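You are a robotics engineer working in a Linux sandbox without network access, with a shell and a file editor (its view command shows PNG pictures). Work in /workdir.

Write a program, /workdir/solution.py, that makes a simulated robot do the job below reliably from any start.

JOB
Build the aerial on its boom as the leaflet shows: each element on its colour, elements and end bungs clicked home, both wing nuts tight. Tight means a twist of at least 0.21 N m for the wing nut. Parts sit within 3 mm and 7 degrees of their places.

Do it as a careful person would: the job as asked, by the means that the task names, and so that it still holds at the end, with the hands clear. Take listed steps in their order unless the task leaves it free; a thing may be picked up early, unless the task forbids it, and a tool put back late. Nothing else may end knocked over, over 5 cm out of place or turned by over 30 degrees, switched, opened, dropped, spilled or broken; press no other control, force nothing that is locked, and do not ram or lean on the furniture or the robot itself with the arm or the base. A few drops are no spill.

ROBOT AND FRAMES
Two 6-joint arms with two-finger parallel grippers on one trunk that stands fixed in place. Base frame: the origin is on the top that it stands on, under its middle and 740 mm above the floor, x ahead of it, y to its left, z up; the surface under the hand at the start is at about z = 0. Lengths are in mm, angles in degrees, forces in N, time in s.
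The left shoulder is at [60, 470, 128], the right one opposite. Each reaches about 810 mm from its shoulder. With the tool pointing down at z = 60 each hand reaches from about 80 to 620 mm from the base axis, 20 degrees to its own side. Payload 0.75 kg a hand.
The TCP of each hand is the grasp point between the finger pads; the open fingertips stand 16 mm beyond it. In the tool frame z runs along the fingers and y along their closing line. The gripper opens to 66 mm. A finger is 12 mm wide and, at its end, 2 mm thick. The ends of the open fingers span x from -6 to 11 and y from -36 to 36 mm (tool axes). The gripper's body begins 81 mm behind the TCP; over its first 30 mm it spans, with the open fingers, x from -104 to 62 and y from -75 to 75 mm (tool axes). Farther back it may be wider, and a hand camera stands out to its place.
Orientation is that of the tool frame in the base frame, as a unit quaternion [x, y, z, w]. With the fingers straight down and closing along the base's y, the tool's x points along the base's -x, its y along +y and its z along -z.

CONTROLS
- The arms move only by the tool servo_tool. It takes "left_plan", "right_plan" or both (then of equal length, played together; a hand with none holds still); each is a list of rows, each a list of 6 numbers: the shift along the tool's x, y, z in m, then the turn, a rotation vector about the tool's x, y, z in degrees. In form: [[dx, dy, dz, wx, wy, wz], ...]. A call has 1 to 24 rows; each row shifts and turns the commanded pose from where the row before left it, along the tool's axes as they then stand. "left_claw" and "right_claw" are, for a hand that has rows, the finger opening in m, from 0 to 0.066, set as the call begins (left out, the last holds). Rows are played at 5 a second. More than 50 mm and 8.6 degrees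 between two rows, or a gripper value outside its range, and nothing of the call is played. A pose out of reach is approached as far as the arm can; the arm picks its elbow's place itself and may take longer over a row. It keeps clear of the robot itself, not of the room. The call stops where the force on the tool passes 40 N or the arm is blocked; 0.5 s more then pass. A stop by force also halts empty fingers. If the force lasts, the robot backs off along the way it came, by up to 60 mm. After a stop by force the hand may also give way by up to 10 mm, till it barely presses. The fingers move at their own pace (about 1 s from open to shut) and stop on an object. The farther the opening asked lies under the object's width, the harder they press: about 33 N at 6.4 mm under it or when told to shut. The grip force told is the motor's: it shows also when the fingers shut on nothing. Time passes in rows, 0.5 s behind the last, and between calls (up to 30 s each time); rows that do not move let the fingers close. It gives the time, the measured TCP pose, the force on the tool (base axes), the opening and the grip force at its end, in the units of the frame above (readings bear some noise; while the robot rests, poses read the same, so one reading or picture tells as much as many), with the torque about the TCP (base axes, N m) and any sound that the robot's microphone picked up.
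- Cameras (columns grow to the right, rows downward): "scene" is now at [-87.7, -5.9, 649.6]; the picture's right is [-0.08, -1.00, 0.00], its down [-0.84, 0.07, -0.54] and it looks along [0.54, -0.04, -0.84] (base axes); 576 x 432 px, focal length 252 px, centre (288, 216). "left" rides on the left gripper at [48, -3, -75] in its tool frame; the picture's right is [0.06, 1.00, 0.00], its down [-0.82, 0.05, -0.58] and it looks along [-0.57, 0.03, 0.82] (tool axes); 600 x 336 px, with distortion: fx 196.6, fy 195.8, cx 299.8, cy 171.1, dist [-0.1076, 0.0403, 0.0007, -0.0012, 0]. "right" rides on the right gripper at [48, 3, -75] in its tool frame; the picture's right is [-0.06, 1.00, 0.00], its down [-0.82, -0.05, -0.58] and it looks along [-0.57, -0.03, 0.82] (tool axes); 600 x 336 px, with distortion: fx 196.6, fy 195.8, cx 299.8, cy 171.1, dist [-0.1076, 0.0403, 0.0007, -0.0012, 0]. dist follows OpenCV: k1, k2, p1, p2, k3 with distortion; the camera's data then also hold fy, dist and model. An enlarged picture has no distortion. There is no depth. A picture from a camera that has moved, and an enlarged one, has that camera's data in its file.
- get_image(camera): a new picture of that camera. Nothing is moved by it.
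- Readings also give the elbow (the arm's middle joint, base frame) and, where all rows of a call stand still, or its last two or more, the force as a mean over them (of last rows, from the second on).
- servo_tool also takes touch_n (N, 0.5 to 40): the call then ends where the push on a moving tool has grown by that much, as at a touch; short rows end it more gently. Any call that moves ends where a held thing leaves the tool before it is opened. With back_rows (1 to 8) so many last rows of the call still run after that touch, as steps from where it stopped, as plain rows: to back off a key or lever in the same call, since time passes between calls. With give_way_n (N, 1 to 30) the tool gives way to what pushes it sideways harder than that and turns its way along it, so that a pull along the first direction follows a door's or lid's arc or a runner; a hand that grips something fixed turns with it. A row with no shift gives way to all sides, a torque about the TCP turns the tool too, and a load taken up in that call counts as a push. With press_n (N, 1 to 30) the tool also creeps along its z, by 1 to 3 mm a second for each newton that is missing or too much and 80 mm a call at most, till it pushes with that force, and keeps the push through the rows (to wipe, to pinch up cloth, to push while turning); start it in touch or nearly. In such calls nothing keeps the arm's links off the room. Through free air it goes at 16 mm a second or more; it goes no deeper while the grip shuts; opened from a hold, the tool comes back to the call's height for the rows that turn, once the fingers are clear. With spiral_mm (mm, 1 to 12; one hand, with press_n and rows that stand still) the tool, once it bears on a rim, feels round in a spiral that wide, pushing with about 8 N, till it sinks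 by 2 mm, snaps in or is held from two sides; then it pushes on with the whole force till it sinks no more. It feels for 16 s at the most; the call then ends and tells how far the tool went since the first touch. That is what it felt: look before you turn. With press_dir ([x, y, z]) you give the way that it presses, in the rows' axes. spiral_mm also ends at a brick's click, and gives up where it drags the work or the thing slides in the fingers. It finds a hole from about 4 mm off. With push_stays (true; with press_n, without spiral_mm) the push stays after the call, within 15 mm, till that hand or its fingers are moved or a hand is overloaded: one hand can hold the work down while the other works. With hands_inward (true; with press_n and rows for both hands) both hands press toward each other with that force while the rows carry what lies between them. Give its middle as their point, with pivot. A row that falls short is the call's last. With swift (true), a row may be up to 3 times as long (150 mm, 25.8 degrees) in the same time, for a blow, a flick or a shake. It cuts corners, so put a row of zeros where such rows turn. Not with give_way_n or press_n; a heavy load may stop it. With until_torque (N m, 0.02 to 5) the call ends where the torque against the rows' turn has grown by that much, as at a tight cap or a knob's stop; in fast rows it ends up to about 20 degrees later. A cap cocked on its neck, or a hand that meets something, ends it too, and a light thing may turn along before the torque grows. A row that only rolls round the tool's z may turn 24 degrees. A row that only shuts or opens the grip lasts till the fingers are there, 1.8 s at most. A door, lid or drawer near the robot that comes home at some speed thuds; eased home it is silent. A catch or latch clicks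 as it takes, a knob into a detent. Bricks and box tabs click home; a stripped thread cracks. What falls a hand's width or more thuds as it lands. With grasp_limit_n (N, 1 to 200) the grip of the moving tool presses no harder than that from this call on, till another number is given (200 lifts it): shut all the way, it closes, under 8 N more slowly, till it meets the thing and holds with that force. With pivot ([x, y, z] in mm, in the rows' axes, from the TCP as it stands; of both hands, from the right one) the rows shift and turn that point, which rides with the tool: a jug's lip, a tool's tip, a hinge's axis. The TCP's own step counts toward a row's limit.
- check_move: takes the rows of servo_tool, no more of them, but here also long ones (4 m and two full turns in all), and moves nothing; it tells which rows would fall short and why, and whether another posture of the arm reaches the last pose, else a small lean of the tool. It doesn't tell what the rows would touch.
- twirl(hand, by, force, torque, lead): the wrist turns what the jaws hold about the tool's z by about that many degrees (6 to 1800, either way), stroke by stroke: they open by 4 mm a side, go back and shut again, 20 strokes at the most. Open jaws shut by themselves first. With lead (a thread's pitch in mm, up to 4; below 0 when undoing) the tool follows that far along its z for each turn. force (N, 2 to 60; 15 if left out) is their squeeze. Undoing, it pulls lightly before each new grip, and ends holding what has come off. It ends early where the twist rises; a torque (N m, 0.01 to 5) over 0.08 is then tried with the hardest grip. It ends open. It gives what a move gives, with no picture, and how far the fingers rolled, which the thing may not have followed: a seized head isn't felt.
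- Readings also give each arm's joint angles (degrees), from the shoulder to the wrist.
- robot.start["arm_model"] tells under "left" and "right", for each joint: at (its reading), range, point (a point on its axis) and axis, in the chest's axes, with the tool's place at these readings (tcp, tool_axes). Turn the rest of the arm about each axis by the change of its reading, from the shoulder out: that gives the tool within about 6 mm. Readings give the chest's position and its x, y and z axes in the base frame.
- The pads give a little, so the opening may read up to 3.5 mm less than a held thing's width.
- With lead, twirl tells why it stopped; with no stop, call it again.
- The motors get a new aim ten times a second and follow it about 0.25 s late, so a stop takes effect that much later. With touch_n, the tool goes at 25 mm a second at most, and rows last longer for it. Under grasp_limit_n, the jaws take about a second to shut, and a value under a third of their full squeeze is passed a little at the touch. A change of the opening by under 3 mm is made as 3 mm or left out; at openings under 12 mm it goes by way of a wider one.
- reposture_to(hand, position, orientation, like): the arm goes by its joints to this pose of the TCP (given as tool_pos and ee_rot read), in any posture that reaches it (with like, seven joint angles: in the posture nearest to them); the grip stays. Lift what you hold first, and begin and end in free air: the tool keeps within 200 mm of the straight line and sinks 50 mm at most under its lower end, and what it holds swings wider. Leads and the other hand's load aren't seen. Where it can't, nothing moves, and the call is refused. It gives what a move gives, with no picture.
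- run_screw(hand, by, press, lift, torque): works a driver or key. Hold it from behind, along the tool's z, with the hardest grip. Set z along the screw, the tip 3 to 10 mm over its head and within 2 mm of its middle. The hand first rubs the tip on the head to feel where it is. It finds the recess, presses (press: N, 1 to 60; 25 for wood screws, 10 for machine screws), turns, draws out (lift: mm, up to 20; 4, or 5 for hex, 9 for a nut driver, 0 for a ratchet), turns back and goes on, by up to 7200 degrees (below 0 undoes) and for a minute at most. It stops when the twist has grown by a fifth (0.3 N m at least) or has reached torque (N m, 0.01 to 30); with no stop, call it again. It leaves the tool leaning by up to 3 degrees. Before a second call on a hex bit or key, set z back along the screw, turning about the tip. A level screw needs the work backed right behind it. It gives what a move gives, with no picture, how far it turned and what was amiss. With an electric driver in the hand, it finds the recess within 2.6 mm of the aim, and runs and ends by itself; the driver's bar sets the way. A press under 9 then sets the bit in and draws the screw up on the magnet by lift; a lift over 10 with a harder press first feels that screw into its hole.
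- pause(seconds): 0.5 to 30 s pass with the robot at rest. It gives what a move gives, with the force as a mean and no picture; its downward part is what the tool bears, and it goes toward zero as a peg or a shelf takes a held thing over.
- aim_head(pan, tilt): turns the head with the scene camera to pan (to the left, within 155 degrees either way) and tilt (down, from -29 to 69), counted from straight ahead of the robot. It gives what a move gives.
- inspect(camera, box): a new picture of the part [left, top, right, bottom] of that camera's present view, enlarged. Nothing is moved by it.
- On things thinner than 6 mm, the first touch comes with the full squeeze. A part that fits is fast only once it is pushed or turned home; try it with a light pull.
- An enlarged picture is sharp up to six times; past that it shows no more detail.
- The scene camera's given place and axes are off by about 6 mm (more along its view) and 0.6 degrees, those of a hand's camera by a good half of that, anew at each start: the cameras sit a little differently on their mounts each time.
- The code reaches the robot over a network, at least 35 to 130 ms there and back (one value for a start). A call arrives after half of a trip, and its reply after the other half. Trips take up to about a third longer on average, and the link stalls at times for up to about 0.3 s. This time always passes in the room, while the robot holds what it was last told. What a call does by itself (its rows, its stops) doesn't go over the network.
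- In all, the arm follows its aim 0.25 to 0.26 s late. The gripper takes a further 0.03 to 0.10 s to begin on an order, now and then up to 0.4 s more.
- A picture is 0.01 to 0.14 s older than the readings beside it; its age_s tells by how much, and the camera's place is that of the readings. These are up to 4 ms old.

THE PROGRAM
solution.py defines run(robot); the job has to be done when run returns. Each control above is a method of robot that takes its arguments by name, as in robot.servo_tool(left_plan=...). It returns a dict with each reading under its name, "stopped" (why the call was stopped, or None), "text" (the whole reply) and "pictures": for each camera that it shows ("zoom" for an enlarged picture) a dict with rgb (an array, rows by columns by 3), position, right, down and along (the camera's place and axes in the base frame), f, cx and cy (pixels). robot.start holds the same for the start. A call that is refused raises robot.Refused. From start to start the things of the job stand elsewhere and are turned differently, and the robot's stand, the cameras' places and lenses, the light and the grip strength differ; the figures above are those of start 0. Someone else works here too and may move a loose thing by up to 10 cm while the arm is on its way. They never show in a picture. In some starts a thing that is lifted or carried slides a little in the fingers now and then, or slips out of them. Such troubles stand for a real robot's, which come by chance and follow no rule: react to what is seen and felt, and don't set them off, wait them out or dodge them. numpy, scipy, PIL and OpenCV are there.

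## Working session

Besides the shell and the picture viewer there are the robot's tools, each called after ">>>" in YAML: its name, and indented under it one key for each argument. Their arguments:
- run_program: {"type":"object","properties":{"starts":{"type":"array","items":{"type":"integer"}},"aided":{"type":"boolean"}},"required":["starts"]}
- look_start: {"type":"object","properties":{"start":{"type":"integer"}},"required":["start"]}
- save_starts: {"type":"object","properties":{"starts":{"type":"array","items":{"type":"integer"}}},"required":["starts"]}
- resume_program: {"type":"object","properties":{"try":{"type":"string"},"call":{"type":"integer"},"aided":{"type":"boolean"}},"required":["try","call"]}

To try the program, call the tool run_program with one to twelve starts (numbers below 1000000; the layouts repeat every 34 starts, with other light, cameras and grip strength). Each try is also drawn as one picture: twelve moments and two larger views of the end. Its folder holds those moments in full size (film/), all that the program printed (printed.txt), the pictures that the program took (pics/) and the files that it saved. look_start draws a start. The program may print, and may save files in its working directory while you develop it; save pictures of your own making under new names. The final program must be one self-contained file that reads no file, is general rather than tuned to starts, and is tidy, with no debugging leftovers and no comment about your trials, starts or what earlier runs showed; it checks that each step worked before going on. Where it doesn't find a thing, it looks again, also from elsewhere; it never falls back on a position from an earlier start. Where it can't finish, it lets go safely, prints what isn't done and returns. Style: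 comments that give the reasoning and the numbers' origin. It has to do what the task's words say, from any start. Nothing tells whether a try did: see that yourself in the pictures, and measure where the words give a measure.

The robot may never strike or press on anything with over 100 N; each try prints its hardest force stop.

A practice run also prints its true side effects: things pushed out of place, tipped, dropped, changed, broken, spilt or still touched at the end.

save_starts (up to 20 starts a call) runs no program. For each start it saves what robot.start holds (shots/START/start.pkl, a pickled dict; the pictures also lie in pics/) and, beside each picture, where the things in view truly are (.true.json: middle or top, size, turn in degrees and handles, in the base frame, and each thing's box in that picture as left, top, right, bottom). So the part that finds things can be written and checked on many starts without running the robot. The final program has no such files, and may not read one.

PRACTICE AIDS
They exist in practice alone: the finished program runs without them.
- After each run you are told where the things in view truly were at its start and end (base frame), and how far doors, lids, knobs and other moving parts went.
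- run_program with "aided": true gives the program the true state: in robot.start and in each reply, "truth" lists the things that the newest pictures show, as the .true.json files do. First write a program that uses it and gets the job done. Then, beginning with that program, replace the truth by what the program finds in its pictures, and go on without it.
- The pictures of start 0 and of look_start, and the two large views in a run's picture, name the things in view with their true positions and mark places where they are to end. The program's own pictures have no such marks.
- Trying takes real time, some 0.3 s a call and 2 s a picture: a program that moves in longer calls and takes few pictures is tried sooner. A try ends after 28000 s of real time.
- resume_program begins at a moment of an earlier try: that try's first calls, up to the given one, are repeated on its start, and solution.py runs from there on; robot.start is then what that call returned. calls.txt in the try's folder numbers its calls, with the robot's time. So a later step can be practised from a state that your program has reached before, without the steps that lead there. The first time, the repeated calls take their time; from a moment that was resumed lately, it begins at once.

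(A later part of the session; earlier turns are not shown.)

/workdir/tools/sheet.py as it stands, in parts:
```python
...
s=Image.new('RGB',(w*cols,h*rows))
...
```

```bash
cd /workdir; cat src/90_job.py; cat tools/sheet.py
```

```text
# ---------------------------------------------------------------------------------------------
# The job: look, choose the next move, make it, and look again
# ---------------------------------------------------------------------------------------------

HEAD_AIMS = ((-8, 58), (15, 52), (-30, 52))     # the first takes in all that the arms reach
ELBOW_ROOM = Kind(Shape([(rod((0, 0, 0), (0, 0, 30), 60), "")]), spacing=8.0)


class Builder(Screwer):

    # --- finding things ---

    def find_bench(self):
        for arm in self.arms:
            self.park(arm)
        leaflet = self.things["leaflet"]
        for aim in HEAD_AIMS:
            self.head.aim(*aim)
            views = [self.head.picture_of(patch) for patch in PATCHES]
            self.boom.pose = self.cradle.pose = find_boom(self.head, views, self.stand)
            leaflet.pose = find_leaflet(self.head, leaflet)
            if self.boom.pose is not None and leaflet.pose is not None:
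                break
        else:
            raise Trouble("the boom and the leaflet are not to be found")
        self.seek(self.head, views)
        for arm in self.arms:
            self.calibrate(arm)
        if self.missing():
            self.look_round()

    def missing(self):
        return [part for part in self.parts if part.pose is None]

    def seek(self, camera, views):
        search(camera, views, self.missing(), self.things.values())

    def behind_others(self, view, *but):
        view = copy.copy(view)
        view.blockers = [(ROBOT_FEET, np.eye(4), 0.0)] + [
            (thing.shape, thing.pose, 2.0) for thing in self.things.values()
            if thing not in but and thing.pose is not None]
        return view

    def see_slide(self):
        """A mishap can slide the boom farther than a hand looks for it. For a small slide the
        hands' own measure is the better one."""
        mounted = [part for part in self.parts if part.seat is not None]
        view = self.head.picture_of(carry(self.boom.pose, box(560, 130, (0, 90))))
        view, aerial = self.behind_others(view, self.boom, *mounted), self.aerial(mounted)
        spread = local_spread(self.boom.pose, (2, .7, .7, .1, .1, .1))
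        fit = best(refine([view], aerial, guess, guess, spread, (3, 2))
                   for guess in (self.boom.pose @ shift(x) for x in range(-30, 31, 3)))
        way = (inv(self.boom.pose) @ fit.pose)[0, 3]
        debug_view(view, [(aerial, fit.pose)], 'slide %.2f' % fit.support); print('  slide', round(fit.support, 2), gap(self.boom.pose, fit.pose), round((inv(self.cradle.pose) @ self.boom.pose)[0, 3], 1)) #DBG
        if fit.support > SEEN and abs(way) > 3:
            self.slide_boom(way)

    def support_on_stud(self, part):
        """How well the scene camera bears out that a part is on its stud."""
        place = self.boom.pose @ part.home.seats[0]
        view = self.head.picture_of(carry(place, box(*zip(part.shape.low - 15, part.shape.high + 15))))
        fit = locate([self.behind_others(view, part)], part.shape, [place], 6, (3, 3, 3, 1, 1, 2))
        debug_view(view, [(part.shape, fit.pose)], 'on stud %.2f' % fit.support); print('  on stud', part.name, round(fit.support, 2), gap(place, fit.pose)) #DBG
        return fit.support

    def is_gone(self, part, views):
        """A part on the table is known by its colour, one on a stud by its edges."""
        if part.seat is not None:
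            return part in self.on_top(part.home.tip) and self.support_on_stud(part) < CHANCE
        share = painted_share([self.behind_others(view, part) for view in views], part, part.pose)
        return share is not None and share < 0.3

    def survey(self):
        """Anything loose may have been moved meanwhile: what is gone is searched for."""
        for arm in self.arms:
            self.park(arm)
        self.see_slide()
        views = [self.head.picture_of(patch) for patch in PATCHES]
        for view in views:
            view.masks = paint_masks(view)
        lost = set(self.missing())
        for part in self.parts:
            if part in lost:                    # a hand may have failed to see it on its stud
                seat = part.home.seats[0]
                if (part.on_stud and "nut" not in part.name and part is self.undone()[0]
                        and part.last_seen is not None and part.last_seen[2] > BOOM_AXIS
                        and self.support_on_stud(part) > 0.55):
                    part.pose, part.seat, part.fallen = self.boom.pose @ seat, seat, False
            elif self.is_gone(part, views):
                print('  gone', part.name) #DBG
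                part.lose()
        self.seek(self.head, views)
        if set(self.missing()) - lost:
            self.look_round()

    def look_round(self):
        """The hands look where the scene camera can't: behind the boom and the robot's feet."""
        behind = self.boom.pose[0, 3] - 10
        for x, y, yaw in ((behind, 110, 0), (260, 470, 180), (behind, 400, 0), (130, 130, 0)):
            for arm in self.arms[::-1]:
                tool = shift(x, y * arm.sign, 200) @ turn(z=yaw) @ DOWN
                tool = next((tool @ turn(z=roll) for roll in (0, 20, -20)
                             if leeway(arm.joints_for(tool @ turn(z=roll))) > 0), None)
                if not self.missing() or tool is None:
                    continue
                self.call_on(arm)
                path = self.way_to(arm, tool)
                if path is not None:
                    arm.run_path(path, opening=66)
                    view = arm.picture([110, 0, 490, 213])
                    self.hide_behind(view, arm, *self.things.values())
                    self.seek(arm, [view])

    def look_closely(self, part):
        """The scene camera may be wrong by some mm, or about the way a small part lies."""
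        height = max(110, carry(part.pose, part.shape.corners)[:, 2].max() + 45)
        tools = [shift(*part.middle[:2], height) @ turn(z=yaw) @ DOWN @ turn(y=lean)
                 for lean in (0, 25) for yaw in range(0, 360, 45)]
        for arm, tool in sorted(itertools.product(self.arms, tools),
                                key=lambda pair: -min(leeway(pair[0].joints_for(pair[1])), 10)):
            if self.way_to(arm, tool) is not None:
                self.call_on(arm)
                self.travel(arm, tool, opening=66)
                if not self.spot(arm, part, 18):
                    part.lose(mirage=True)
                return

    def find(self, part):
        """Looks again, then from elsewhere, and at last also where it seemed to be in vain."""
        self.survey()
        if part.pose is None:
            self.look_round()
        if part.pose is None:
            part.mirages = []
            self.survey()
        if part.pose is not None and part.fallen:
            self.look_closely(part)
        if part.pose is None:
            raise Trouble("the %s is not to be found" % part.name)

    # --- choosing a move ---

    def built(self, parts):
        """Stand-ins for these parts as they will be once they are mounted."""
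        ghosts = [Thing(part.name, part.kind) for part in parts if part.seat is None]
        for ghost in ghosts:
            ghost.seat = self.things[ghost.name].home.seats[0]
            ghost.pose = self.boom.pose @ ghost.seat
        return ghosts

    def trapped(self, part):
        """Whether the parts that come before this one would keep the hands from it."""
        ghosts = self.built(self.parts[:self.parts.index(part)])
        if Obstacles(ghosts).tree.query(part.middle)[0] > part.shape.radius + 120:
            return False
        fixed = [thing for thing in self.things.values() if thing.seat is not None or not thing.home]
        route = Route(self.arms, part, Obstacles(fixed + ghosts), 6)
        return not any(route.liftable(*taking) for taking in route.takings(part.pose, 6))

    def move_of(self, part, making_way_for=None, without=()):
        """The next move of a part toward its seat, or aside if it is making way for another."""
        things = [thing for thing in self.things.values() if thing is not part and thing not in without]
        later, among = None, things
        if making_way_for is not None:
            ghosts = self.built(self.parts[:self.parts.index(part)])
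            among = [thing for thing in things if thing.seat is not None or not thing.home]
            later = Obstacles(things + ghosts + self.elbow_room(making_way_for))
        for margin in (5, 2, 0.5):
            move = Route(self.arms, part, Obstacles(things), margin, later).next_move(
                self.boom.pose @ part.home.seats[0],
                lambda arm, grip: self.seat_for(arm, part, grip, among, spare=2) is not None)
            if move is not None:
                return move
        return None

    @staticmethod
    def elbow_room(part):
        """A stand-in for the space that a hand needs round a part."""
        room = Thing("room", ELBOW_ROOM)
        room.pose = shift(*part.middle[:2])
        return [room]

    def next_move(self, part, making_way_for=None, waiting=()):
        """Gives a part and its move: this part, or else the loose one that is in its way."""
        move = self.move_of(part, making_way_for)
        if move is not None:
            return part, move
        places = np.array([part.middle, carry(self.boom.pose @ part.home.seats[0], part.shape.middle)])
        others = [other for other in self.parts if other.seat is None and other.pose is not None
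                  and other is not part]
        room = {other: other.shape.distance(carry(inv(other.pose), places)).min() for other in others}
        others = sorted((other for other in others if room[other] < part.shape.radius + 150), key=room.get)
        for count, other in enumerate(others):
            if other not in waiting and self.move_of(part, making_way_for, others[:count + 1]):
                return self.next_move(other, part, (*waiting, part))
        raise Trouble("no hand can get at the %s" % part.name)

    def choose(self, part):
        """Parts that would be trapped are put aside first, while they can still be reached."""
        for other in self.parts[self.parts.index(part) + 1:]:
            if other.pose is not None and other.seat is None and self.trapped(other):
                try:
                    return self.next_move(other, other)
                except Trouble:
                    pass                    # there may be room for it when more is mounted
        try:
            return self.next_move(part)
        except Trouble:
            for other in self.parts:
                other.tries.clear()
            self.look_closely(part)
            raise

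    # --- making it ---

    def recover(self):
        """Draws the hands back from whatever they were at, and puts down what they hold."""
        ease(*self.arms)
        for arm in self.arms:
            arm.note(self.robot.pause(seconds=0.5))
            arm.relieve()
            if arm.held is not None and arm.empty:
                arm.held.pose = arm.pose @ arm.grip
                arm.held.lose()
                arm.held = None
            if arm.held is not None:
                self.lift_off(arm)
            elif arm.pose[2, 3] < 130:
                arm.open_to(arm.opening + 8)
                arm.move(arm.pose @ shift(z=-30), 8.0)
        for arm in self.arms:
            part = arm.held
            if part is not None:
                self.check_grip(arm)
                part.pose = arm.pose @ arm.grip
                place = Route(self.arms, part, self.obstacles(), 2).place_for_held(arm)
                if place is None:
                    raise Trouble("there is no room to put the %s down" % part.name)
                self.put_down(arm, place)

    def undone(self):
        return [part for part in self.parts if not part.done]

    def advance(self, part):
        """Makes the next move toward fitting a part, unless an earlier one has come off."""
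        if part.seat is None:
            self.find(part)
            if part is not self.undone()[0] or part.seat is not None:
                return
            self.centre_boom()
            moved, move = self.choose(part)
            print('MOVE', self.robot.n, moved.name, move.arm.side, [h is move.hold for h in moved.kind.holds].index(True), move.hold.use, moved.middle.round(), 'mount' if move.put is None else move.put[:2, 3].round()) #DBG
            self.take(move, moved)
            if move.drag:
                return self.drag(move.arm, move.drag)
            self.lift(move.arm)
            if move.put is not None:
                return self.put_down(move.arm, move.put)
            self.mount(move.arm)
        if "nut" in part.name:
            self.tighten(part)
        part.done = True

    def build(self):
        """Each part may take 30 moves, and 9 of them may go wrong. A ValueError is a pose that
        has no solution."""
        moves, troubles, upset = collections.Counter(), collections.Counter(), False
        while self.undone():
            part = self.undone()[0]
            moves[part] += 1
            if moves[part] > 30 or troubles[part] > 9:
                raise Trouble("the %s can't be fitted" % part.name)
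            if troubles[part] > DEBUG_TROUBLES: raise Trouble('debug limit') #DBG
            try:
                if upset:
                    self.recover()
                upset = False
                save_state(self, self.robot) #DBG
                self.advance(part)
            except (Trouble, self.robot.Refused, ValueError) as trouble:
                print("Trying again:", trouble)
                if not isinstance(trouble, Trouble): __import__('traceback').print_exc(file=__import__('sys').stdout) #DBG
                troubles[part] += 1
                upset = True

    def finish(self):
        """Leaves the hands empty and clear."""
        for step in (self.recover, *(functools.partial(self.park, arm) for arm in self.arms)):
            try:
                step()
            except (Trouble, self.robot.Refused, ValueError) as trouble:
                print("While clearing away:", trouble)


def run(robot):
    robot = Spy(robot) #DBG
    builder = load_state(robot, RESUME) if RESUME else Builder(robot) #DBG
    #REAL builder = Builder(robot)
    try:
        if not RESUME: builder.find_bench() #DBG
        #REAL builder.find_bench()
        builder.build()
    except (Trouble, robot.Refused, ValueError) as trouble:
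        print("Stopped:", trouble)
    builder.finish()
    save_state(builder, robot) #DBG
    left = [part.name for part in builder.undone()]
    print("Not done: " + ", ".join(left) if left else "The aerial is built.")
import sys
from PIL import Image, ImageDraw
# usage: sheet.py out cols scale files...
out=sys.argv[1]; cols=int(sys.argv[2]); sc=float(sys.argv[3]); fs=sys.argv[4:]
ims=[Image.open(f).convert('RGB') for f in fs]
ims=[im.resize((int(im.width*sc),int(im.height*sc)),Image.LANCZOS) for im in ims]
w=max(i.width for i in ims); h=max(i.height for i in ims)
rows=(len(ims)+cols-1)//cols
s=Image.new('RGB',(w*cols,h*rows))
for k,im in enumerate(ims):
    s.paste(im,(w*(k%cols),h*(k//cols)))
    ImageDraw.Draw(s).text((w*(k%cols)+3,h*(k//cols)+3),'/'.join(fs[k].split('/')[-3::2]),fill=(255,0,255))
s.save(out)
```

```bash
cd /workdir; python3 tools/sheet.py /tmp/s.png 3 0.8 runs/060_start86/v234.jpg runs/060_start86/v235.jpg runs/060_start86/v236.jpg runs/060_start86/v238.jpg runs/060_start86/v239.jpg runs/060_start86/v261.jpg; python3 -c "
from PIL import Image; print(Image.open('/tmp/s.png').size)"
```

```text
(1440, 690)
```

View /tmp/s.png

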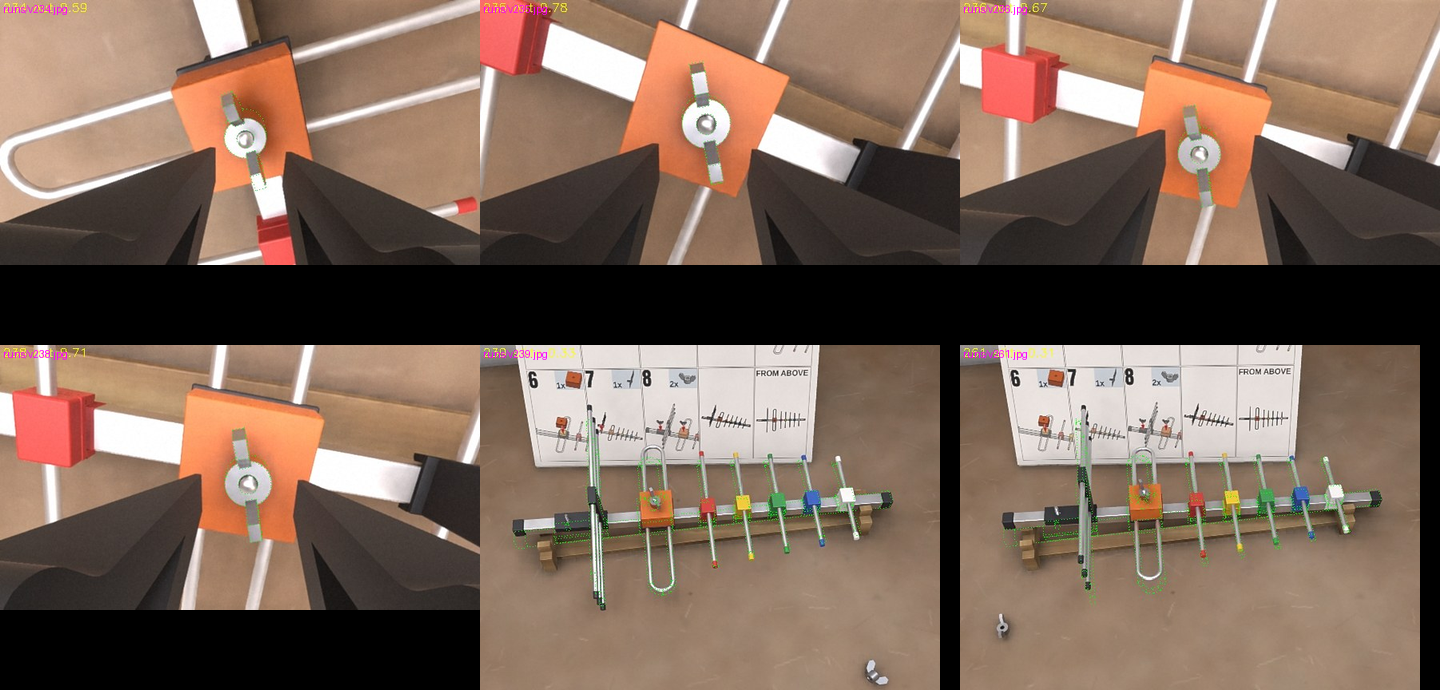

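```bash
cd /workdir; cat src/50_arm.py
```

```text
# ---------------------------------------------------------------------------------------------
# An arm: its kinematics, its camera, and moves that allow for the friction in its joints
# ---------------------------------------------------------------------------------------------

# Links from robot.start["arm_model"]; the upper arm is cranked by 59.55 mm at the elbow.
UPPER_ARM, FOREARM, WRIST_TO_TCP = np.array([59.55, 0, 300]), 300.0, 199.7
# Its joint ranges, less a few degrees for corrections. The elbow stays 10 degrees from straight
# and the wrist's pitch 15 degrees from its singularity.
JOINT_LOW = np.array([-170, -99, 21, -170, 15, -171])
JOINT_HIGH = np.array([170, 66, 170, 170, 121, 171])
# A joint trails its aim by about this much before it moves, in degrees. It is set a little under
# what was measured: too little only costs another step, too much would make the joint hunt.
DEAD_BAND = np.array([0.1, 0.7, 0.25, 0.1, 0.13, 0.12])
# N m for each degree that a joint is held back from its aim, from pressing on the table.
STIFFNESS = np.radians([150, 270, 320, 40, 120, 10])
STILL = [0.0] * 6


def forward(joints):
    """The tool's pose in the shoulder's frame."""
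    return (turn(z=joints[0]) @ turn(y=joints[1]) @ shift(*UPPER_ARM) @ turn(y=joints[2])
            @ shift(z=FOREARM) @ turn(z=joints[3]) @ turn(y=joints[4]) @ turn(z=joints[5])
            @ shift(z=WRIST_TO_TCP))


def backward(poses):
    """Joint angles, elbow up, for one such pose or an array of them; NaN out of reach."""
    x, y, z = np.moveaxis(poses[..., :3, 3] - WRIST_TO_TCP * poses[..., :3, 2], -1, 0)
    upper, crank = np.linalg.norm(UPPER_ARM), np.arctan2(UPPER_ARM[0], UPPER_ARM[2])
    cosine = (x * x + y * y + z * z - upper ** 2 - FOREARM ** 2) / (2 * upper * FOREARM)
    bend = np.arccos(np.where(abs(cosine) < 1, cosine, np.nan))
    swing = np.arctan2(y, x)
    lean = (np.arctan2(np.hypot(x, y), z)
            - np.arctan2(FOREARM * np.sin(bend), upper + FOREARM * np.cos(bend)))
    # The tool's axes as the forearm sees them give the wrist's three angles.
    ahead, left, up = np.moveaxis(poses[..., :3, :3], -2, 0)
    c, s, cp, sp = (f(a)[..., None] for a in (swing, lean + bend) for f in (np.cos, np.sin))
    ahead, left = c * ahead + s * left, c * left - s * ahead
    ahead, up = cp * ahead - sp * up, sp * ahead + cp * up
    return np.degrees(np.stack([swing, lean - crank, bend + crank,
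                                np.arctan2(left[..., 2], ahead[..., 2]),
                                np.arccos(np.clip(up[..., 2], -1, 1)),
                                np.arctan2(up[..., 1], -up[..., 0])], -1))


def leeway(joints):
    """Degrees left to the nearest joint limit; negative for a pose that can't be taken."""
    return np.nan_to_num(np.minimum(joints - JOINT_LOW, JOINT_HIGH - joints).min(-1), nan=-99.0)


def row_between(start, end):
    step = gap(np.eye(4), inv(start) @ end)
    return [float(v) for v in np.r_[step[:3] / 1000, step[3:]]]


class Trouble(Exception):
    """A step did not go as planned."""


class Arm:
    """`pose` is where the tool truly is: the readings, corrected by 18 calibrated `errors`
    (the joints' zeros, the shoulder's frame and the tool's frame)."""

    def __init__(self, robot, side):
        self.robot, self.side = robot, side
        self.sign = 1 if side == "left" else -1
        self.shoulder = shift(60, 470 * self.sign, 128.1)
        self.errors = np.zeros(18)
        self.held = None                            # the part in the fingers
        self.grip = None                            # its pose in the tool's frame
        self.width = 0.0                            # and the opening at which it was taken
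        self.aim = None                             # the joints' aims, while the arm pushes
        self.clicked = False                        # set when something is heard to snap home
        # The camera's place is reported for its nominal mount. Unlike the tool's position it
        # carries no bias, which is how that bias is found.
        self.bias = np.zeros(3)
        self.note(robot.start)
        self.lens = robot.start["pictures"][side]
        camera = View(self.lens).frame
        self.nominal = inv(self.read) @ camera
        self.nominal[:3, 3] = 48.0, -2.9 * self.sign, -74.7
        self.bias = (self.read @ self.nominal - camera)[:3, 3]
        self.mount = self.nominal
        self.note(robot.start)

    def note(self, reply):
        self.reply = reply
        self.read = shift(*reply[self.side + "_tool_pos"] - self.bias)
        self.read[:3, :3] = Rotation.from_quat(reply[self.side + "_ee_rot"]).as_matrix()
        self.joints = backward(inv(self.shoulder) @ self.read)
        self.opening = reply[self.side + "_gripper_width"]
        self.force = np.array(reply.get(self.side + "_mean force", reply[self.side + "_wrist_force"]))
        self.clicked |= any(word in (reply.get("heard") or "") for word in ("snap", "click"))
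        return reply

    def pose_at(self, joints, errors=None):
        errors = self.errors if errors is None else errors
        return (nudge(self.shoulder, errors[6:12]) @ forward(joints + errors[:6])
                @ nudge(np.eye(4), errors[12:]))

    def joints_for(self, poses):
        return backward(inv(nudge(self.shoulder, self.errors[6:12])) @ poses
                        @ inv(nudge(np.eye(4), self.errors[12:]))) - self.errors[:6]

    @property
    def pose(self):
        return self.pose_at(self.joints)

    @property
    def empty(self):
        """Whether the fingers have shut past the width at which they took a part."""
        return self.opening < max(1.5, self.width - 8)

    def play(self, rows, opening=None, **options):
        """Plays any number of rows; gives why it was stopped, or None."""
        if opening is not None:
            options[self.side + "_claw"] = float(np.clip(opening, 0, 66)) / 1000
        for k in range(0, len(rows), 24):
            options[self.side + "_plan"] = rows[k:k + 24]
            reply = self.note(self.robot.servo_tool(**options))
            why = reply["stopped"] or next((key for key in reply if "out of reach" in key), None)
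            if why:
                return why
        return None

    def follow(self, path, **options):
        """Runs through joint angles, each aim set ahead of its joint by the dead band.

        The last row takes that lead away again, or the arm would creep on while it rests."""
        joints, lead, aims = self.joints, np.zeros(6), [self.joints]
        for onward in path:
            lead = np.clip(lead + (onward - joints) / 0.15, -1, 1)
            joints = onward
            aims.append(joints + lead * DEAD_BAND)
        poses = [forward(aim) for aim in aims + [aims[-1], aims[-1], joints]]
        return self.play([row_between(a, b) for a, b in zip(poses, poses[1:])], **options)

    def line(self, start, goal, stride=24.0):
        """Joint angles along a straight line. With the leads a row stays under the 50 mm and
        8.6 degrees that are allowed."""
        step, (distance, angle) = gap(start, goal), apart(start, goal)
        count = int(max(distance / stride, angle / 5)) + 1
        return [self.joints_for(nudge(start, step * (k + 1) / count)) for k in range(count)]

    @staticmethod
    def sweep(start, goal):
        """Joint angles that change evenly, which keeps the wrist within its range."""
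        fine = [forward(joints) for joints in np.linspace(start, goal, 13)]
        steps = np.array([apart(a, b) for a, b in zip(fine, fine[1:])])
        return list(np.linspace(start, goal, int(12 * (steps / (26, 5.5)).max()) + 2)[1:])

    def run_path(self, path, **options):
        if leeway(np.array(path)).min() < -4:
            raise Trouble("out of reach")
        stopped = self.follow(path, **options)
        if stopped:
            raise Trouble(stopped)

    def rates(self, joints, point):
        """How a frame that rides on the tool moves for a degree of each joint, row by row."""
        pose = self.pose_at(joints) @ point
        return np.array([gap(pose, self.pose_at(joints + 0.01 * step) @ point)
                         for step in np.eye(6)]) / 0.01

    @property
    def focus(self):
        """What has to be in the right place: the held part, or else the fingertips."""
        return shift(*FINGERTIPS) if self.held is None else self.grip

    def sparing(self, joints):
        """The change to these angles that leaves the shoulder's pitch as it is, if the elbow and
        the wrist can make up for it with under a degree of tilt. That joint sticks most, and far
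        out its errors come to 5 mm of height."""
        rates, stay = self.rates(joints, self.focus), self.joints[1] - joints[1]
        weighed = rates * (1, 1, 1, 0.3, 0.3, 0.3)
        others = np.linalg.lstsq(np.delete(weighed, 1, 0).T, -stay * weighed[1], rcond=None)[0]
        change = np.insert(others, 1, stay)
        return change * (np.linalg.norm((change @ rates)[3:]) < 1 and abs(stay) < 1.5)

    def move(self, goal, stride=24.0, **options):
        path = np.array(self.line(self.pose, goal, stride))
        if np.isfinite(path).all() and path[-1, 2] < 110:       # with the elbow well open
            path += np.linspace(0, self.sparing(path[-1]), len(path) + 1)[1:]
        self.run_path(list(path), **options)

    def settle(self, goal, across=0.6, height=1.2, strict=True):
        """Each correction scatters by about 0.7 mm, so it is repeated till one lands close.

        Against something solid the corrections would only add up to a push; friction alone shows
        as up to 8 N."""
        for attempt in range(10):
            miss, slack = gap(self.pose @ self.focus, goal @ self.focus), 1 + attempt / 10
            if np.linalg.norm(self.force) > 13:
                self.relieve()
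                break
            if (np.hypot(*miss[:2]) < across * slack and abs(miss[2]) < height * slack
                    and np.linalg.norm(miss[3:]) < across * slack + 0.8):
                return
            self.move(goal, 8.0)
        if strict and np.linalg.norm(miss[:3]) > 4 + height:
            raise Trouble("something is in the way of the %s hand" % self.side)

    def aim_for(self, goal, force):
        """The joints' aims that push toward `goal` with a force at the fingertips: each lies as
        far ahead as its joint gives under its share. An aim that is merely moved on along the
        push would slew the soft arm sideways by half of that way."""
        joints = self.joints_for(goal)
        give = np.degrees(self.rates(joints, shift(*FINGERTIPS))[:, :3] / 1000) @ force / STIFFNESS
        return joints + give + np.clip(give, -DEAD_BAND, DEAD_BAND)

    def push(self, goal, force):
        return strain({self: self.aim_for(goal, force)})

    def relieve(self):
        """Takes the load off a blocked arm: each aim goes back by what its joint has given."""
        for _ in range(3):
            if np.linalg.norm(self.force) > 8:
                self.aim = self.aim_for(self.pose, -0.8 * self.force)
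                strain({self: self.joints})
                self.aim = None

    def open_to(self, opening, **options):
        self.play([STILL] * 7, opening, **options)      # the fingers need up to 1.4 s

    def picture(self, box):
        """An enlarged picture, with its camera put where it truly is."""
        view = View(self.robot.inspect(camera=self.side, box=box)["pictures"]["zoom"])
        view.joints = backward(inv(self.shoulder) @ view.frame @ inv(self.nominal))
        view.tool = self.pose_at(view.joints)
        view.frame = view.tool @ self.mount
        return view

    def picture_of(self, points):
        return self.picture(framing(self.lens, self.pose @ self.mount, points, 3 / 4))

    def calibrate_mount(self):
        """The fingers show where the camera sits: it may be 8 mm off, mostly along its view."""
        steps = []
        for opening in (40, 66):
            self.open_to(opening)
            view, fingers = self.picture([150, 84, 450, 252]), Shape(finger_solids(self.opening))
            view.frame = self.nominal
            guesses = [slide(view, fingers, shift(*depth * view.frame[:3, 2]), 8)[0][1]
                       for depth in (-5, 0, 5)]
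            fit = best(refine([view], fingers, guess, np.eye(4), (4, 4, 4, .3, .3, .3), (16, 8, 4, 3))
                       for guess in guesses)
            steps.append(gap(np.eye(4), fit.pose))
        self.mount = inv(nudge(np.eye(4), np.mean(steps, 0))) @ self.nominal


def strain(aims):
    """Moves the aims of one or both arms, in step, while they push. Gives the reply."""
    spans = {arm: (arm.joints if arm.aim is None else arm.aim, aim) for arm, aim in aims.items()}
    count = 1 + int(max(max(np.array(apart(forward(start), forward(aim))) / (4, 2))
                        for start, aim in spans.values()))
    plans = {}
    for arm, span in spans.items():
        poses = [forward(joints) for joints in np.linspace(*span, min(count, 21) + 1)]
        plans[arm.side + "_plan"] = [row_between(*pair) for pair in zip(poses, poses[1:])] + [STILL] * 3
    reply = next(iter(aims)).robot.servo_tool(**plans)
    for arm, aim in aims.items():
        arm.note(reply)
        arm.aim = None if reply["stopped"] else aim     # a stop puts the aim where the arm is
    return reply


def ease(*arms):
    """Ends a push. An arm springs back a little as it is relieved, so its aim follows twice."""
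    for _ in range(2):
        if any(arm.aim is not None for arm in arms):
            strain({arm: arm.joints for arm in arms})
    for arm in arms:
        arm.aim = None
```

```bash
cd /workdir; sed -n 1085,1175p runs/060_start86/log.txt | cut -c1-190 | grep -v pause; cat exp/dbg.py
```

```text
#1085 [2164] servo_tool {'left_plan': 4} t=1988 p=[376.9   8.7  95.6] q=[ 55.3  46.3   0.   43.1   0.7  90.1 126.1] F=[ 2.1 -4.7  0.2] T=[0.06 0.06 0.02] w=18.7 g=0 | 
#1086 [2165] servo_tool {'left_plan': 4} t=1990 p=[377.    8.4  92.8] q=[ 55.3  46.3   0.   43.7   0.7  89.4 126.1] F=[ 0.6  0.7 -0.9] T=[-0.05 -0.03 -0.01] w=18.7 g=0 | 
#1087 [2168] servo_tool {'left_claw': 0.0, 'left_plan': 7} t=1992 p=[377.3   8.6  93.3] q=[ 55.4  46.3   0.   43.6   0.3  89.5 126.1] F=[-0.98  1.42 -0.19] T=[-0.05 -0.01 -0.01] w=11.7 g=33 
#1088 [2171] servo_tool {'left_plan': 6} t=1994 p=[376.9   8.7  92.8] q=[ 55.4  45.7   0.   44.8   0.4  88.5 126. ] F=[ 2.54 -2.78  2.69] T=[ 0.1  -0.09 -0.03] w=11.7 g=32 | 
#1092 [2179] servo_tool {'left_plan': 9} t=2000 p=[377.    9.2  94.6] q=[ 55.2  45.6   0.   44.6   0.6  88.8 116.7] F=[-3.46  5.29 -3.4 ] T=[0.04 0.02 0.16] w=11.8 g=33 | 
#1096 [2187] servo_tool {'left_plan': 8} t=2005 p=[377.4   9.6  94.4] q=[ 55.2  45.5   0.   44.8   0.8  88.7 108.7] F=[ 0.02  0.34 -2.5 ] T=[ 0.04 -0.05  0.2 ] w=11.8 g=33 | 
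#1100 [2196] servo_tool {'left_plan': 7} t=2011 p=[377.6   9.6  96. ] q=[ 55.2  45.6   0.   44.3   0.7  89.1 103. ] F=[-3.53  5.22 -4.07] T=[-0.08 -0.1   0.2 ] w=12.0 g=33 | 
#1104 [2205] servo_tool {'left_plan': 7} t=2016 p=[377.8   9.1  94.8] q=[55.2 45.8  0.  44.2  0.6 89.1 97.1] F=[-0.61  1.95 -2.8 ] T=[-0.07 -0.09  0.27] w=12.0 g=32 | 
#1108 [2213] servo_tool {'left_plan': 7} t=2022 p=[378.1   9.   94.7] q=[55.2 46.   0.  43.9  0.6 89.3 91.3] F=[-3.82  5.85 -4.75] T=[ 0.   -0.11  0.3 ] w=12.1 g=33 | 
#1112 [2222] servo_tool {'left_plan': 7} t=2027 p=[378.6   9.   94.6] q=[55.2 46.2  0.  43.5  0.6 89.5 85.5] F=[-4.25  5.86 -4.99] T=[-0.03 -0.08  0.34] w=12.2 g=33 | 
#1116 [2232] servo_tool {'left_plan': 7} t=2032 p=[378.8   8.4  93.4] q=[55.1 46.3  0.  43.6  0.8 89.2 79.4] F=[-2.03  2.46 -3.41] T=[ 0.   -0.09  0.38] w=12.3 g=33 | 
#1120 [2240] servo_tool {'left_plan': 7} t=2038 p=[378.9   7.8  94.5] q=[55.1 46.3  0.  43.3  0.7 89.4 73.7] F=[-4.01  6.24 -5.4 ] T=[ 0.05 -0.13  0.42] w=12.4 g=33 | 
#1124 [2250] servo_tool {'left_plan': 7} t=2043 p=[378.9   7.6  94.8] q=[55.2 46.4  0.  43.   0.6 89.6 67.9] F=[-4.82  6.66 -5.26] T=[-0.18  0.05  0.45] w=12.4 g=33 | 
#1128 [2260] servo_tool {'left_plan': 7} t=2049 p=[379.2   7.   93.2] q=[55.2 46.6  0.  43.1  0.7 89.3 62.1] F=[ 2.23 -3.13  6.2 ] T=[-0.07 -0.16  0.5 ] w=12.5 g=33 | 
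#1132 [2269] servo_tool {'left_plan': 7} t=2054 p=[379.6   7.3  94.4] q=[55.2 46.7  0.  42.6  0.6 89.8 56.6] F=[-4.97  6.3  -4.63] T=[-0.02 -0.05  0.63] w=12.5 g=33 | 
#1136 [2278] servo_tool {'left_plan': 7} t=2059 p=[379.4   7.1  94.3] q=[55.2 46.8  0.  42.5  0.6 89.8 50.7] F=[-5.15  6.5  -5.16] T=[-0.19 -0.01  0.6 ] w=12.7 g=33 | 
#1140 [2286] servo_tool {'left_plan': 6} t=2065 p=[379.9   6.3  97.1] q=[55.2 46.8  0.  41.9  0.6 90.2 50.8] F=[-0.79  1.9  -3.83] T=[ 0.11 -0.03  0.13] w=12.2 g=33 | 
#1141 [2289] servo_tool {'left_plan': 4} t=2066 p=[381.2   5.1 104.5] q=[55.1 46.8  0.  40.5  0.7 91.  50.9] F=[-4.11  6.14 -5.04] T=[ 0.11 -0.09  0.16] w=12.2 g=33 | 
#1142 [2291] servo_tool {'left_claw': 0.023, 'left_plan': 7} t=2068 p=[381.4   4.8 104.9] q=[55.1 46.8  0.  40.4  0.7 91.  50.6] F=[-1.13  1.78 -0.78] T=[0.08 0.08 0.  ] w=23.1 g=0 | 
#1143 [2291] servo_tool {'left_plan': 3} t=2070 p=[381.8   4.1 108.4] q=[55.1 46.8  0.  39.7  0.8 91.4 70.4] F=[ 1.5 -1.5  0.9] T=[ 0.06  0.09 -0.05] w=23.1 g=0 | 
#1144 [2292] servo_tool {'left_plan': 5} t=2071 p=[376.5   7.  121.9] q=[55.4 46.7  0.  37.3  0.8 95.1 70.5] F=[-2.1  3.1 -0.8] T=[-0.05  0.    0.  ] w=23.1 g=0 | 
#1145 [2292] inspect {'camera': 'left', 'box': [193, 64, 420, 190]} | 
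#1146 [2295] servo_tool {'left_claw': 0.019, 'left_plan': 2} t=2074 p=[376.6   6.8 122.1] q=[55.4 46.7  0.  37.2  0.8 95.1 65. ] F=[-0.8  1.9 -0.6] T=[ 0.03  0.04 -0.03] w=19.1 g=0 | 
#1147 [2296] servo_tool {'left_plan': 5} t=2075 p=[369.9   3.9 116. ] q=[56.3 46.8  0.  38.3  0.3 94.5 64.4] F=[-1.4  1.4 -1. ] T=[-0.06 -0.03 -0.02] w=19.1 g=0 | 
#1148 [2298] servo_tool {'left_plan': 6} t=2077 p=[367.5   5.1  95.7] q=[56.2 45.7  0.  44.2  0.9 89.8 64.5] F=[-0.1  2.1 -2. ] T=[-0.08 -0.02  0.01] w=19.1 g=0 | 
#1149 [2298] servo_tool {'left_plan': 4} t=2078 p=[369.4   4.7  98.7] q=[56.2 45.7  0.  43.7  0.5 89.9 64.7] F=[ 0.9  0.2 -0.9] T=[-0.04 -0.03 -0.01] w=19.1 g=0 | 
#1150 [2299] servo_tool {'left_plan': 4} t=2080 p=[370.4   4.  100.9] q=[56.1 45.6  0.  43.4  0.6 90.  64.6] F=[ 0.4 -2.  -0.3] T=[0.05 0.02 0.  ] w=19.1 g=0 | 
#1151 [2300] servo_tool {'left_plan': 4} t=2081 p=[370.6   3.9 101. ] q=[56.1 45.6  0.  43.4  0.6 89.9 64.6] F=[-1.2  0.9 -1.2] T=[-0.11 -0.04  0.  ] w=19.1 g=0 | 
#1152 [2301] servo_tool {'left_plan': 4} t=2083 p=[369.8   5.3  96.1] q=[56.1 45.6  0.  44.3  0.6 89.4 64.6] F=[ 2.4 -4.2  0. ] T=[0.   0.   0.02] w=19.2 g=0 | 
#1153 [2302] servo_tool {'left_plan': 4} t=2084 p=[370.6   4.4 100.6] q=[56.1 45.6  0.  43.6  0.6 89.8 64.3] F=[-0.6  0.3 -1.6] T=[-0.04  0.02  0.02] w=19.1 g=0 | 
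#1154 [2305] servo_tool {'left_claw': 0.0, 'left_plan': 7} t=2086 p=[370.7   4.8 103. ] q=[56.1 45.5  0.  43.1  0.5 90.3 64.3] F=[-2.82  4.13  0.06] T=[ 0.02  0.   -0.06] w=11.7 g=33 | 
#1155 [2309] servo_tool {'left_plan': 7} t=2088 p=[373.    4.3 101.6] q=[55.9 45.7  0.  43.1  0.7 89.8 63.8] F=[-1.56  1.84 -2.02] T=[ 0.03  0.06 -0.09] w=11.7 g=33 | 
#1159 [2317] servo_tool {'left_plan': 9} t=2094 p=[374.    4.  101.5] q=[55.7 46.   0.  42.6  1.  90.  55.2] F=[-2.03  0.9   2.58] T=[0.24 0.07 0.24] w=11.7 g=33 | 
#1163 [2325] servo_tool {'left_plan': 8} t=2100 p=[376.3   3.5 102. ] q=[55.5 46.4  0.  41.7  1.  90.4 48.3] F=[ 0.98 -2.75  7.33] T=[-0.11  0.09  0.48] w=12.4 g=33 | 
#1167 [2333] servo_tool {'left_plan': 7} t=2105 p=[376.7   3.4 102.1] q=[55.5 46.4  0.  41.8  0.8 90.2 43.1] F=[ 1.35 -3.09  5.61] T=[-0.11  0.07  0.65] w=12.7 g=33 | 
#1171 [2341] servo_tool {'left_plan': 6} t=2110 p=[377.5   3.6 102.2] q=[55.5 46.3  0.  41.9  0.9 90.  43.4] F=[ 2.3  -3.29  3.52] T=[0.12 0.12 0.13] w=12.2 g=33 | 
#1172 [2343] servo_tool {'left_plan': 4} t=2112 p=[377.8   3.6 102.3] q=[55.4 46.3  0.  41.9  1.1 89.9 43.5] F=[ 0.01 -0.81 -1.55] T=[0.11 0.02 0.11] w=12.1 g=33 | 
#1173 [2344] servo_tool {'left_claw': 0.023, 'left_plan': 7} t=2114 p=[378.1   3.2 103.5] q=[55.4 46.2  0.  41.7  1.1 90.  43.5] F=[-2.09  2.95 -1.69] T=[-0.11 -0.03  0.  ] w=23.1 g=0 | 
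#1174 [2345] servo_tool {'left_plan': 4} t=2116 p=[378.1   3.8 100.9] q=[55.4 46.2  0.  42.2  1.  89.6 63.3] F=[-0.7  1.3 -0.7] T=[-0.09 -0.04  0.  ] w=23.1 g=0 | 
#1175 [2345] servo_tool {'left_plan': 7} t=2118 p=[368.4   4.2 134.6] q=[56.3 46.   0.  36.1  0.6 96.7 63.9] F=[ 3.6 -3.1  1.5] T=[ 0.12  0.11 -0.02] w=23.1 g=0 | 

import os
np.set_printoptions(precision=2, suppress=True, linewidth=200)
_dbg=[0]
def debug_view(view,items,label):
    im=view.rgb.copy()
    for n,(shape,pose) in enumerate(items):
        for u in Outline(view,shape,pose,spacing=4,limit=1500).pixels:
            x,y=np.round(u).astype(int); im[y,x]=[(0,255,0),(255,0,255),(0,255,255),(255,255,0)][n%4]
    _dbg[0]+=1; cv2.putText(im,'%d %s'%(_dbg[0],label),(3,14),0,.5,(255,255,0),1)
    cv2.imwrite('v%03d.jpg'%_dbg[0],im[...,::-1],[1,88]); print('[v%d]'%_dbg[0],end='')
    if KEEP_VIEWS: pickle.dump(dict(label=label,rgb=cv2.imencode('.png',view.rgb)[1],focal=view.focal,centre=view.centre,frame=view.frame,pose=items[0][1],blockers=[(s.solids,p,m) for s,p,m in view.blockers]),open('v%03d.pkl'%_dbg[0],'wb'))
KEEP_VIEWS=True
import pickle, re
class Spy:
    """logs every call"""
    KNOWN=('tool_pos','ee_rot','wrist_force','torque','gripper_width','gripper_force','joint angles','elbow','chest','head pan','time','text','pictures','stopped','truth','joints allow','mean force','stops so far')
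    def __init__(s,robot):
        s._r=robot; s.start=robot.start; s.Refused=robot.Refused; s.n=0; s.f=open('log.txt','w'); s.loud=False; s.truth={}; s.t=0
    def __getattr__(s,name):
        fn=getattr(s._r,name)
        def call(**kw):
            r=fn(**kw); s.n+=1
            o={k:(len(v) if k.endswith('plan') else np.round(v,3).tolist() if isinstance(v,(float,list,tuple,np.ndarray)) else v) for k,v in kw.items()}
            line='#%d [%.0f] %s %s'%(s.n,_time.time()-_t0,name,o)
            sides=[h for h in('left','right') if h+'_plan' in kw or kw.get('hand')==h]
            for h in sides:
                line+=' t=%.0f p=%s q=%s F=%s T=%s w=%.1f g=%.0f'%(r['time'],np.array(r[h+'_tool_pos']),np.array(r[h+'_joint angles']),np.array(r.get(h+'_mean force',r[h+'_wrist_force'])),np.array(r[h+'_torque']),r[h+'_gripper_width'],r[h+'_gripper_force'])
            extra={k:v for k,v in r.items() if not any(x in k for x in s.KNOWN) and k not in('age_s',)}
            if extra: line+=' EXTRA %s'%extra
            if r.get('stopped'): line+=' STOP '+r['stopped']
            told=[l for l in r['text'].split('\n') if not re.match(r'(time|left|right|chest|head pan|truth|stops so|stopped)',l.strip())] if name not in('inspect','get_image') else []
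            told=[l for l in told if l.strip() and not re.match(r'\s*(played|all) ',l)]
            s.f.write(line+' | '+' / '.join(told)[:600]+'\n'); s.f.flush()
            if s.loud and name not in('inspect','get_image') or 'passed its limit' in (r.get('stopped') or ''): print('   ',line,'|',' / '.join(told)[:400])
            s.last=r; s.t=r.get('time',s.t)
            return r
        return call
```

```bash
cd /workdir; sed -n 1084,1090p runs/060_start86/calls.txt | cut -c1-400; sed -n 1060,1086p runs/060_start86/log.txt | cut -c1-230 | grep -v pause
```

```text
1084 1987.0 s servo_tool
1085 1988.5 s servo_tool
1086 1989.9 s servo_tool
1087 1992.1 s servo_tool
1088 1994.0 s servo_tool
1089 1995.1 s pause
1090 1996.2 s pause
#1060 [2128] servo_tool {'left_claw': 0.019, 'left_plan': 10} t=1940 p=[376.3   3.1 119.1] q=[55.7 46.9  0.  37.5  0.6 94.  64.2] F=[ 2.7 -4.   0.9] T=[0.05 0.05 0.01] w=18.7 g=0 | 
#1061 [2129] servo_tool {'left_plan': 5} t=1942 p=[375.4   4.2 114.2] q=[55.7 46.9  0.  38.4  0.6 93.6 65.2] F=[-4.5  5.4 -2.2] T=[-0.08 -0.04  0.  ] w=18.7 g=0 | 
#1062 [2129] servo_tool {'left_plan': 6} t=1943 p=[374.7   4.8  94.3] q=[55.7 47.1  0.  41.9  0.6 90.6 64.7] F=[-1.3  2.2  0.5] T=[-0.04 -0.02  0.  ] w=18.7 g=0 | 
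#1063 [2130] servo_tool {'left_plan': 4} t=1945 p=[376.    3.7  93.8] q=[55.7 47.1  0.  42.   0.6 90.  64.9] F=[ 1.4 -2.6  0.1] T=[ 0.   -0.01 -0.03] w=18.7 g=0 | 
#1064 [2136] servo_tool {'until_torque': 0.12, 'left_plan': 24} t=1950 p=[377.1   4.6  96.5] q=[  55.5   47.1    0.    41.5    0.5   90.5 -121.2] F=[ 0.4 -0.7  1.5] T=[0.11 0.02 0.03] w=19.0 g=1 | 
#1065 [2139] servo_tool {'until_torque': 0.12, 'left_plan': 6} t=1952 p=[377.7   5.6  95.9] q=[  55.5   47.     0.    41.7    0.5   90.6 -160. ] F=[-3.9  5.8 -1.6] T=[-0.08 -0.05 -0.01] w=18.7 g=1 | 
#1066 [2141] servo_tool {'left_plan': 4} t=1954 p=[377.7   5.1  93.7] q=[  55.5   47.     0.    42.1    0.6   90.  -140.4] F=[-1.9  2.8 -1.1] T=[-0.1  -0.01  0.  ] w=18.7 g=0 | 
#1067 [2143] servo_tool {'left_plan': 7} t=1956 p=[375.8   4.2 123.8] q=[  55.7   46.9    0.    36.7    0.5   95.  -140.2] F=[ 0.1 -0.4  0. ] T=[ 0.04  0.04 -0.03] w=18.7 g=0 | 
#1068 [2143] inspect {'camera': 'left', 'box': [179, 62, 409, 191]} | 
#1069 [2145] servo_tool {'left_claw': 0.019, 'left_plan': 10} t=1959 p=[375.9   4.3 128. ] q=[55.7 46.9  0.  35.9  0.6 95.8 63.1] F=[-0.5  2.1 -0.2] T=[ 0.06  0.01 -0.05] w=18.7 g=0 | 
#1070 [2146] servo_tool {'left_plan': 6} t=1961 p=[375.8   4.8 108.9] q=[55.6 47.   0.  39.2  0.6 93.  63.4] F=[ 1.2 -0.9  0.6] T=[0.06 0.03 0.02] w=18.7 g=0 | 
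#1071 [2147] servo_tool {'left_plan': 4} t=1962 p=[375.6   5.3 111.6] q=[55.6 47.   0.  38.7  0.8 93.5 63.4] F=[-0.5  0.3  0.1] T=[-0.02  0.   -0.03] w=18.7 g=0 | 
#1072 [2147] servo_tool {'left_plan': 6} t=1964 p=[376.7   5.   98.3] q=[55.6 47.1  0.  41.1  0.5 91.2 63. ] F=[-0.3  1.4 -0.2] T=[-0.02  0.01  0.  ] w=18.7 g=0 | 
#1073 [2148] servo_tool {'left_plan': 4} t=1966 p=[376.1   4.8  94.3] q=[55.6 47.1  0.  41.8  0.7 90.5 63.4] F=[ 2.5 -3.4  0.6] T=[0.08 0.02 0.01] w=18.7 g=0 | 
#1074 [2154] servo_tool {'until_torque': 0.12, 'left_plan': 24} t=1970 p=[375.3   5.7  94.5] q=[ 55.6  47.2   0.   41.7   0.8  90.9 -76.6] F=[-3.5  4.4 -1.3] T=[-0.05 -0.08  0.04] w=18.8 g=0 STOP stopped in row 19 (left hand): the
#1075 [2155] servo_tool {'left_plan': 4} t=1972 p=[374.5   6.5  92.2] q=[ 55.6  47.2   0.   42.1   0.8  90.8 -56.7] F=[-3.4  4.6 -1.2] T=[-0.07 -0.04 -0.01] w=18.7 g=0 | 
#1076 [2156] servo_tool {'left_plan': 7} t=1974 p=[376.8   3.9 125.2] q=[ 55.5  47.    0.   36.2   0.8  95.2 -56.6] F=[ 1.7 -1.7  0.9] T=[0.02 0.05 0.  ] w=18.7 g=0 | 
#1077 [2156] servo_tool {'left_plan': 4} t=1975 p=[376.    6.7 118.1] q=[ 55.6  47.    0.   37.5   0.4  94.9 -56.6] F=[-3.7  4.2 -2.4] T=[-0.1  -0.05 -0.03] w=18.7 g=0 | 
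#1078 [2157] servo_tool {'left_plan': 4} t=1976 p=[376.6   4.6 123.1] q=[ 55.6  47.    0.   36.6   0.5  95.  -56.5] F=[ 0.7  0.2 -0.1] T=[ 0.02 -0.02  0.  ] w=18.7 g=0 | 
#1079 [2157] inspect {'camera': 'left', 'box': [175, 58, 414, 192]} | 
#1080 [2160] servo_tool {'left_claw': 0.019, 'left_plan': 9} t=1980 p=[376.1   3.6 127.2] q=[ 55.6  47.1   0.   35.6   0.8  95.7 125.6] F=[-3.8  5.  -0.8] T=[-0.08 -0.06  0.01] w=18.7 g=0 | 
#1081 [2161] servo_tool {'left_plan': 6} t=1982 p=[375.8  10.   99. ] q=[ 55.3  46.4   0.   42.2   0.7  91.4 126.1] F=[ 0.4  0.3 -0.9] T=[-0.09 -0.08  0.  ] w=18.7 g=0 | 
#1082 [2162] servo_tool {'left_plan': 5} t=1984 p=[377.3   9.3 110.3] q=[ 55.3  46.3   0.   40.2   0.5  92.9 126.1] F=[ 1.5 -2.6  0.2] T=[-0.01 -0.03 -0.01] w=18.7 g=0 | 
#1083 [2163] servo_tool {'left_plan': 6} t=1986 p=[376.1   9.1  95.2] q=[ 55.3  46.4   0.   43.    0.7  90.4 125.7] F=[-2.   1.5 -1.7] T=[-0.07 -0.07  0.02] w=18.7 g=0 | 
#1084 [2163] servo_tool {'left_plan': 4} t=1987 p=[376.4   8.9  91.8] q=[ 55.3  46.4   0.   43.7   0.7  89.6 126.1] F=[ 0.6 -0.4 -1.3] T=[-0.08 -0.03 -0.02] w=18.7 g=0 | 
#1085 [2164] servo_tool {'left_plan': 4} t=1988 p=[376.9   8.7  95.6] q=[ 55.3  46.3   0.   43.1   0.7  90.1 126.1] F=[ 2.1 -4.7  0.2] T=[0.06 0.06 0.02] w=18.7 g=0 | 
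#1086 [2165] servo_tool {'left_plan': 4} t=1990 p=[377.    8.4  92.8] q=[ 55.3  46.3   0.   43.7   0.7  89.4 126.1] F=[ 0.6  0.7 -0.9] T=[-0.05 -0.03 -0.01] w=18.7 g=0 | 
```

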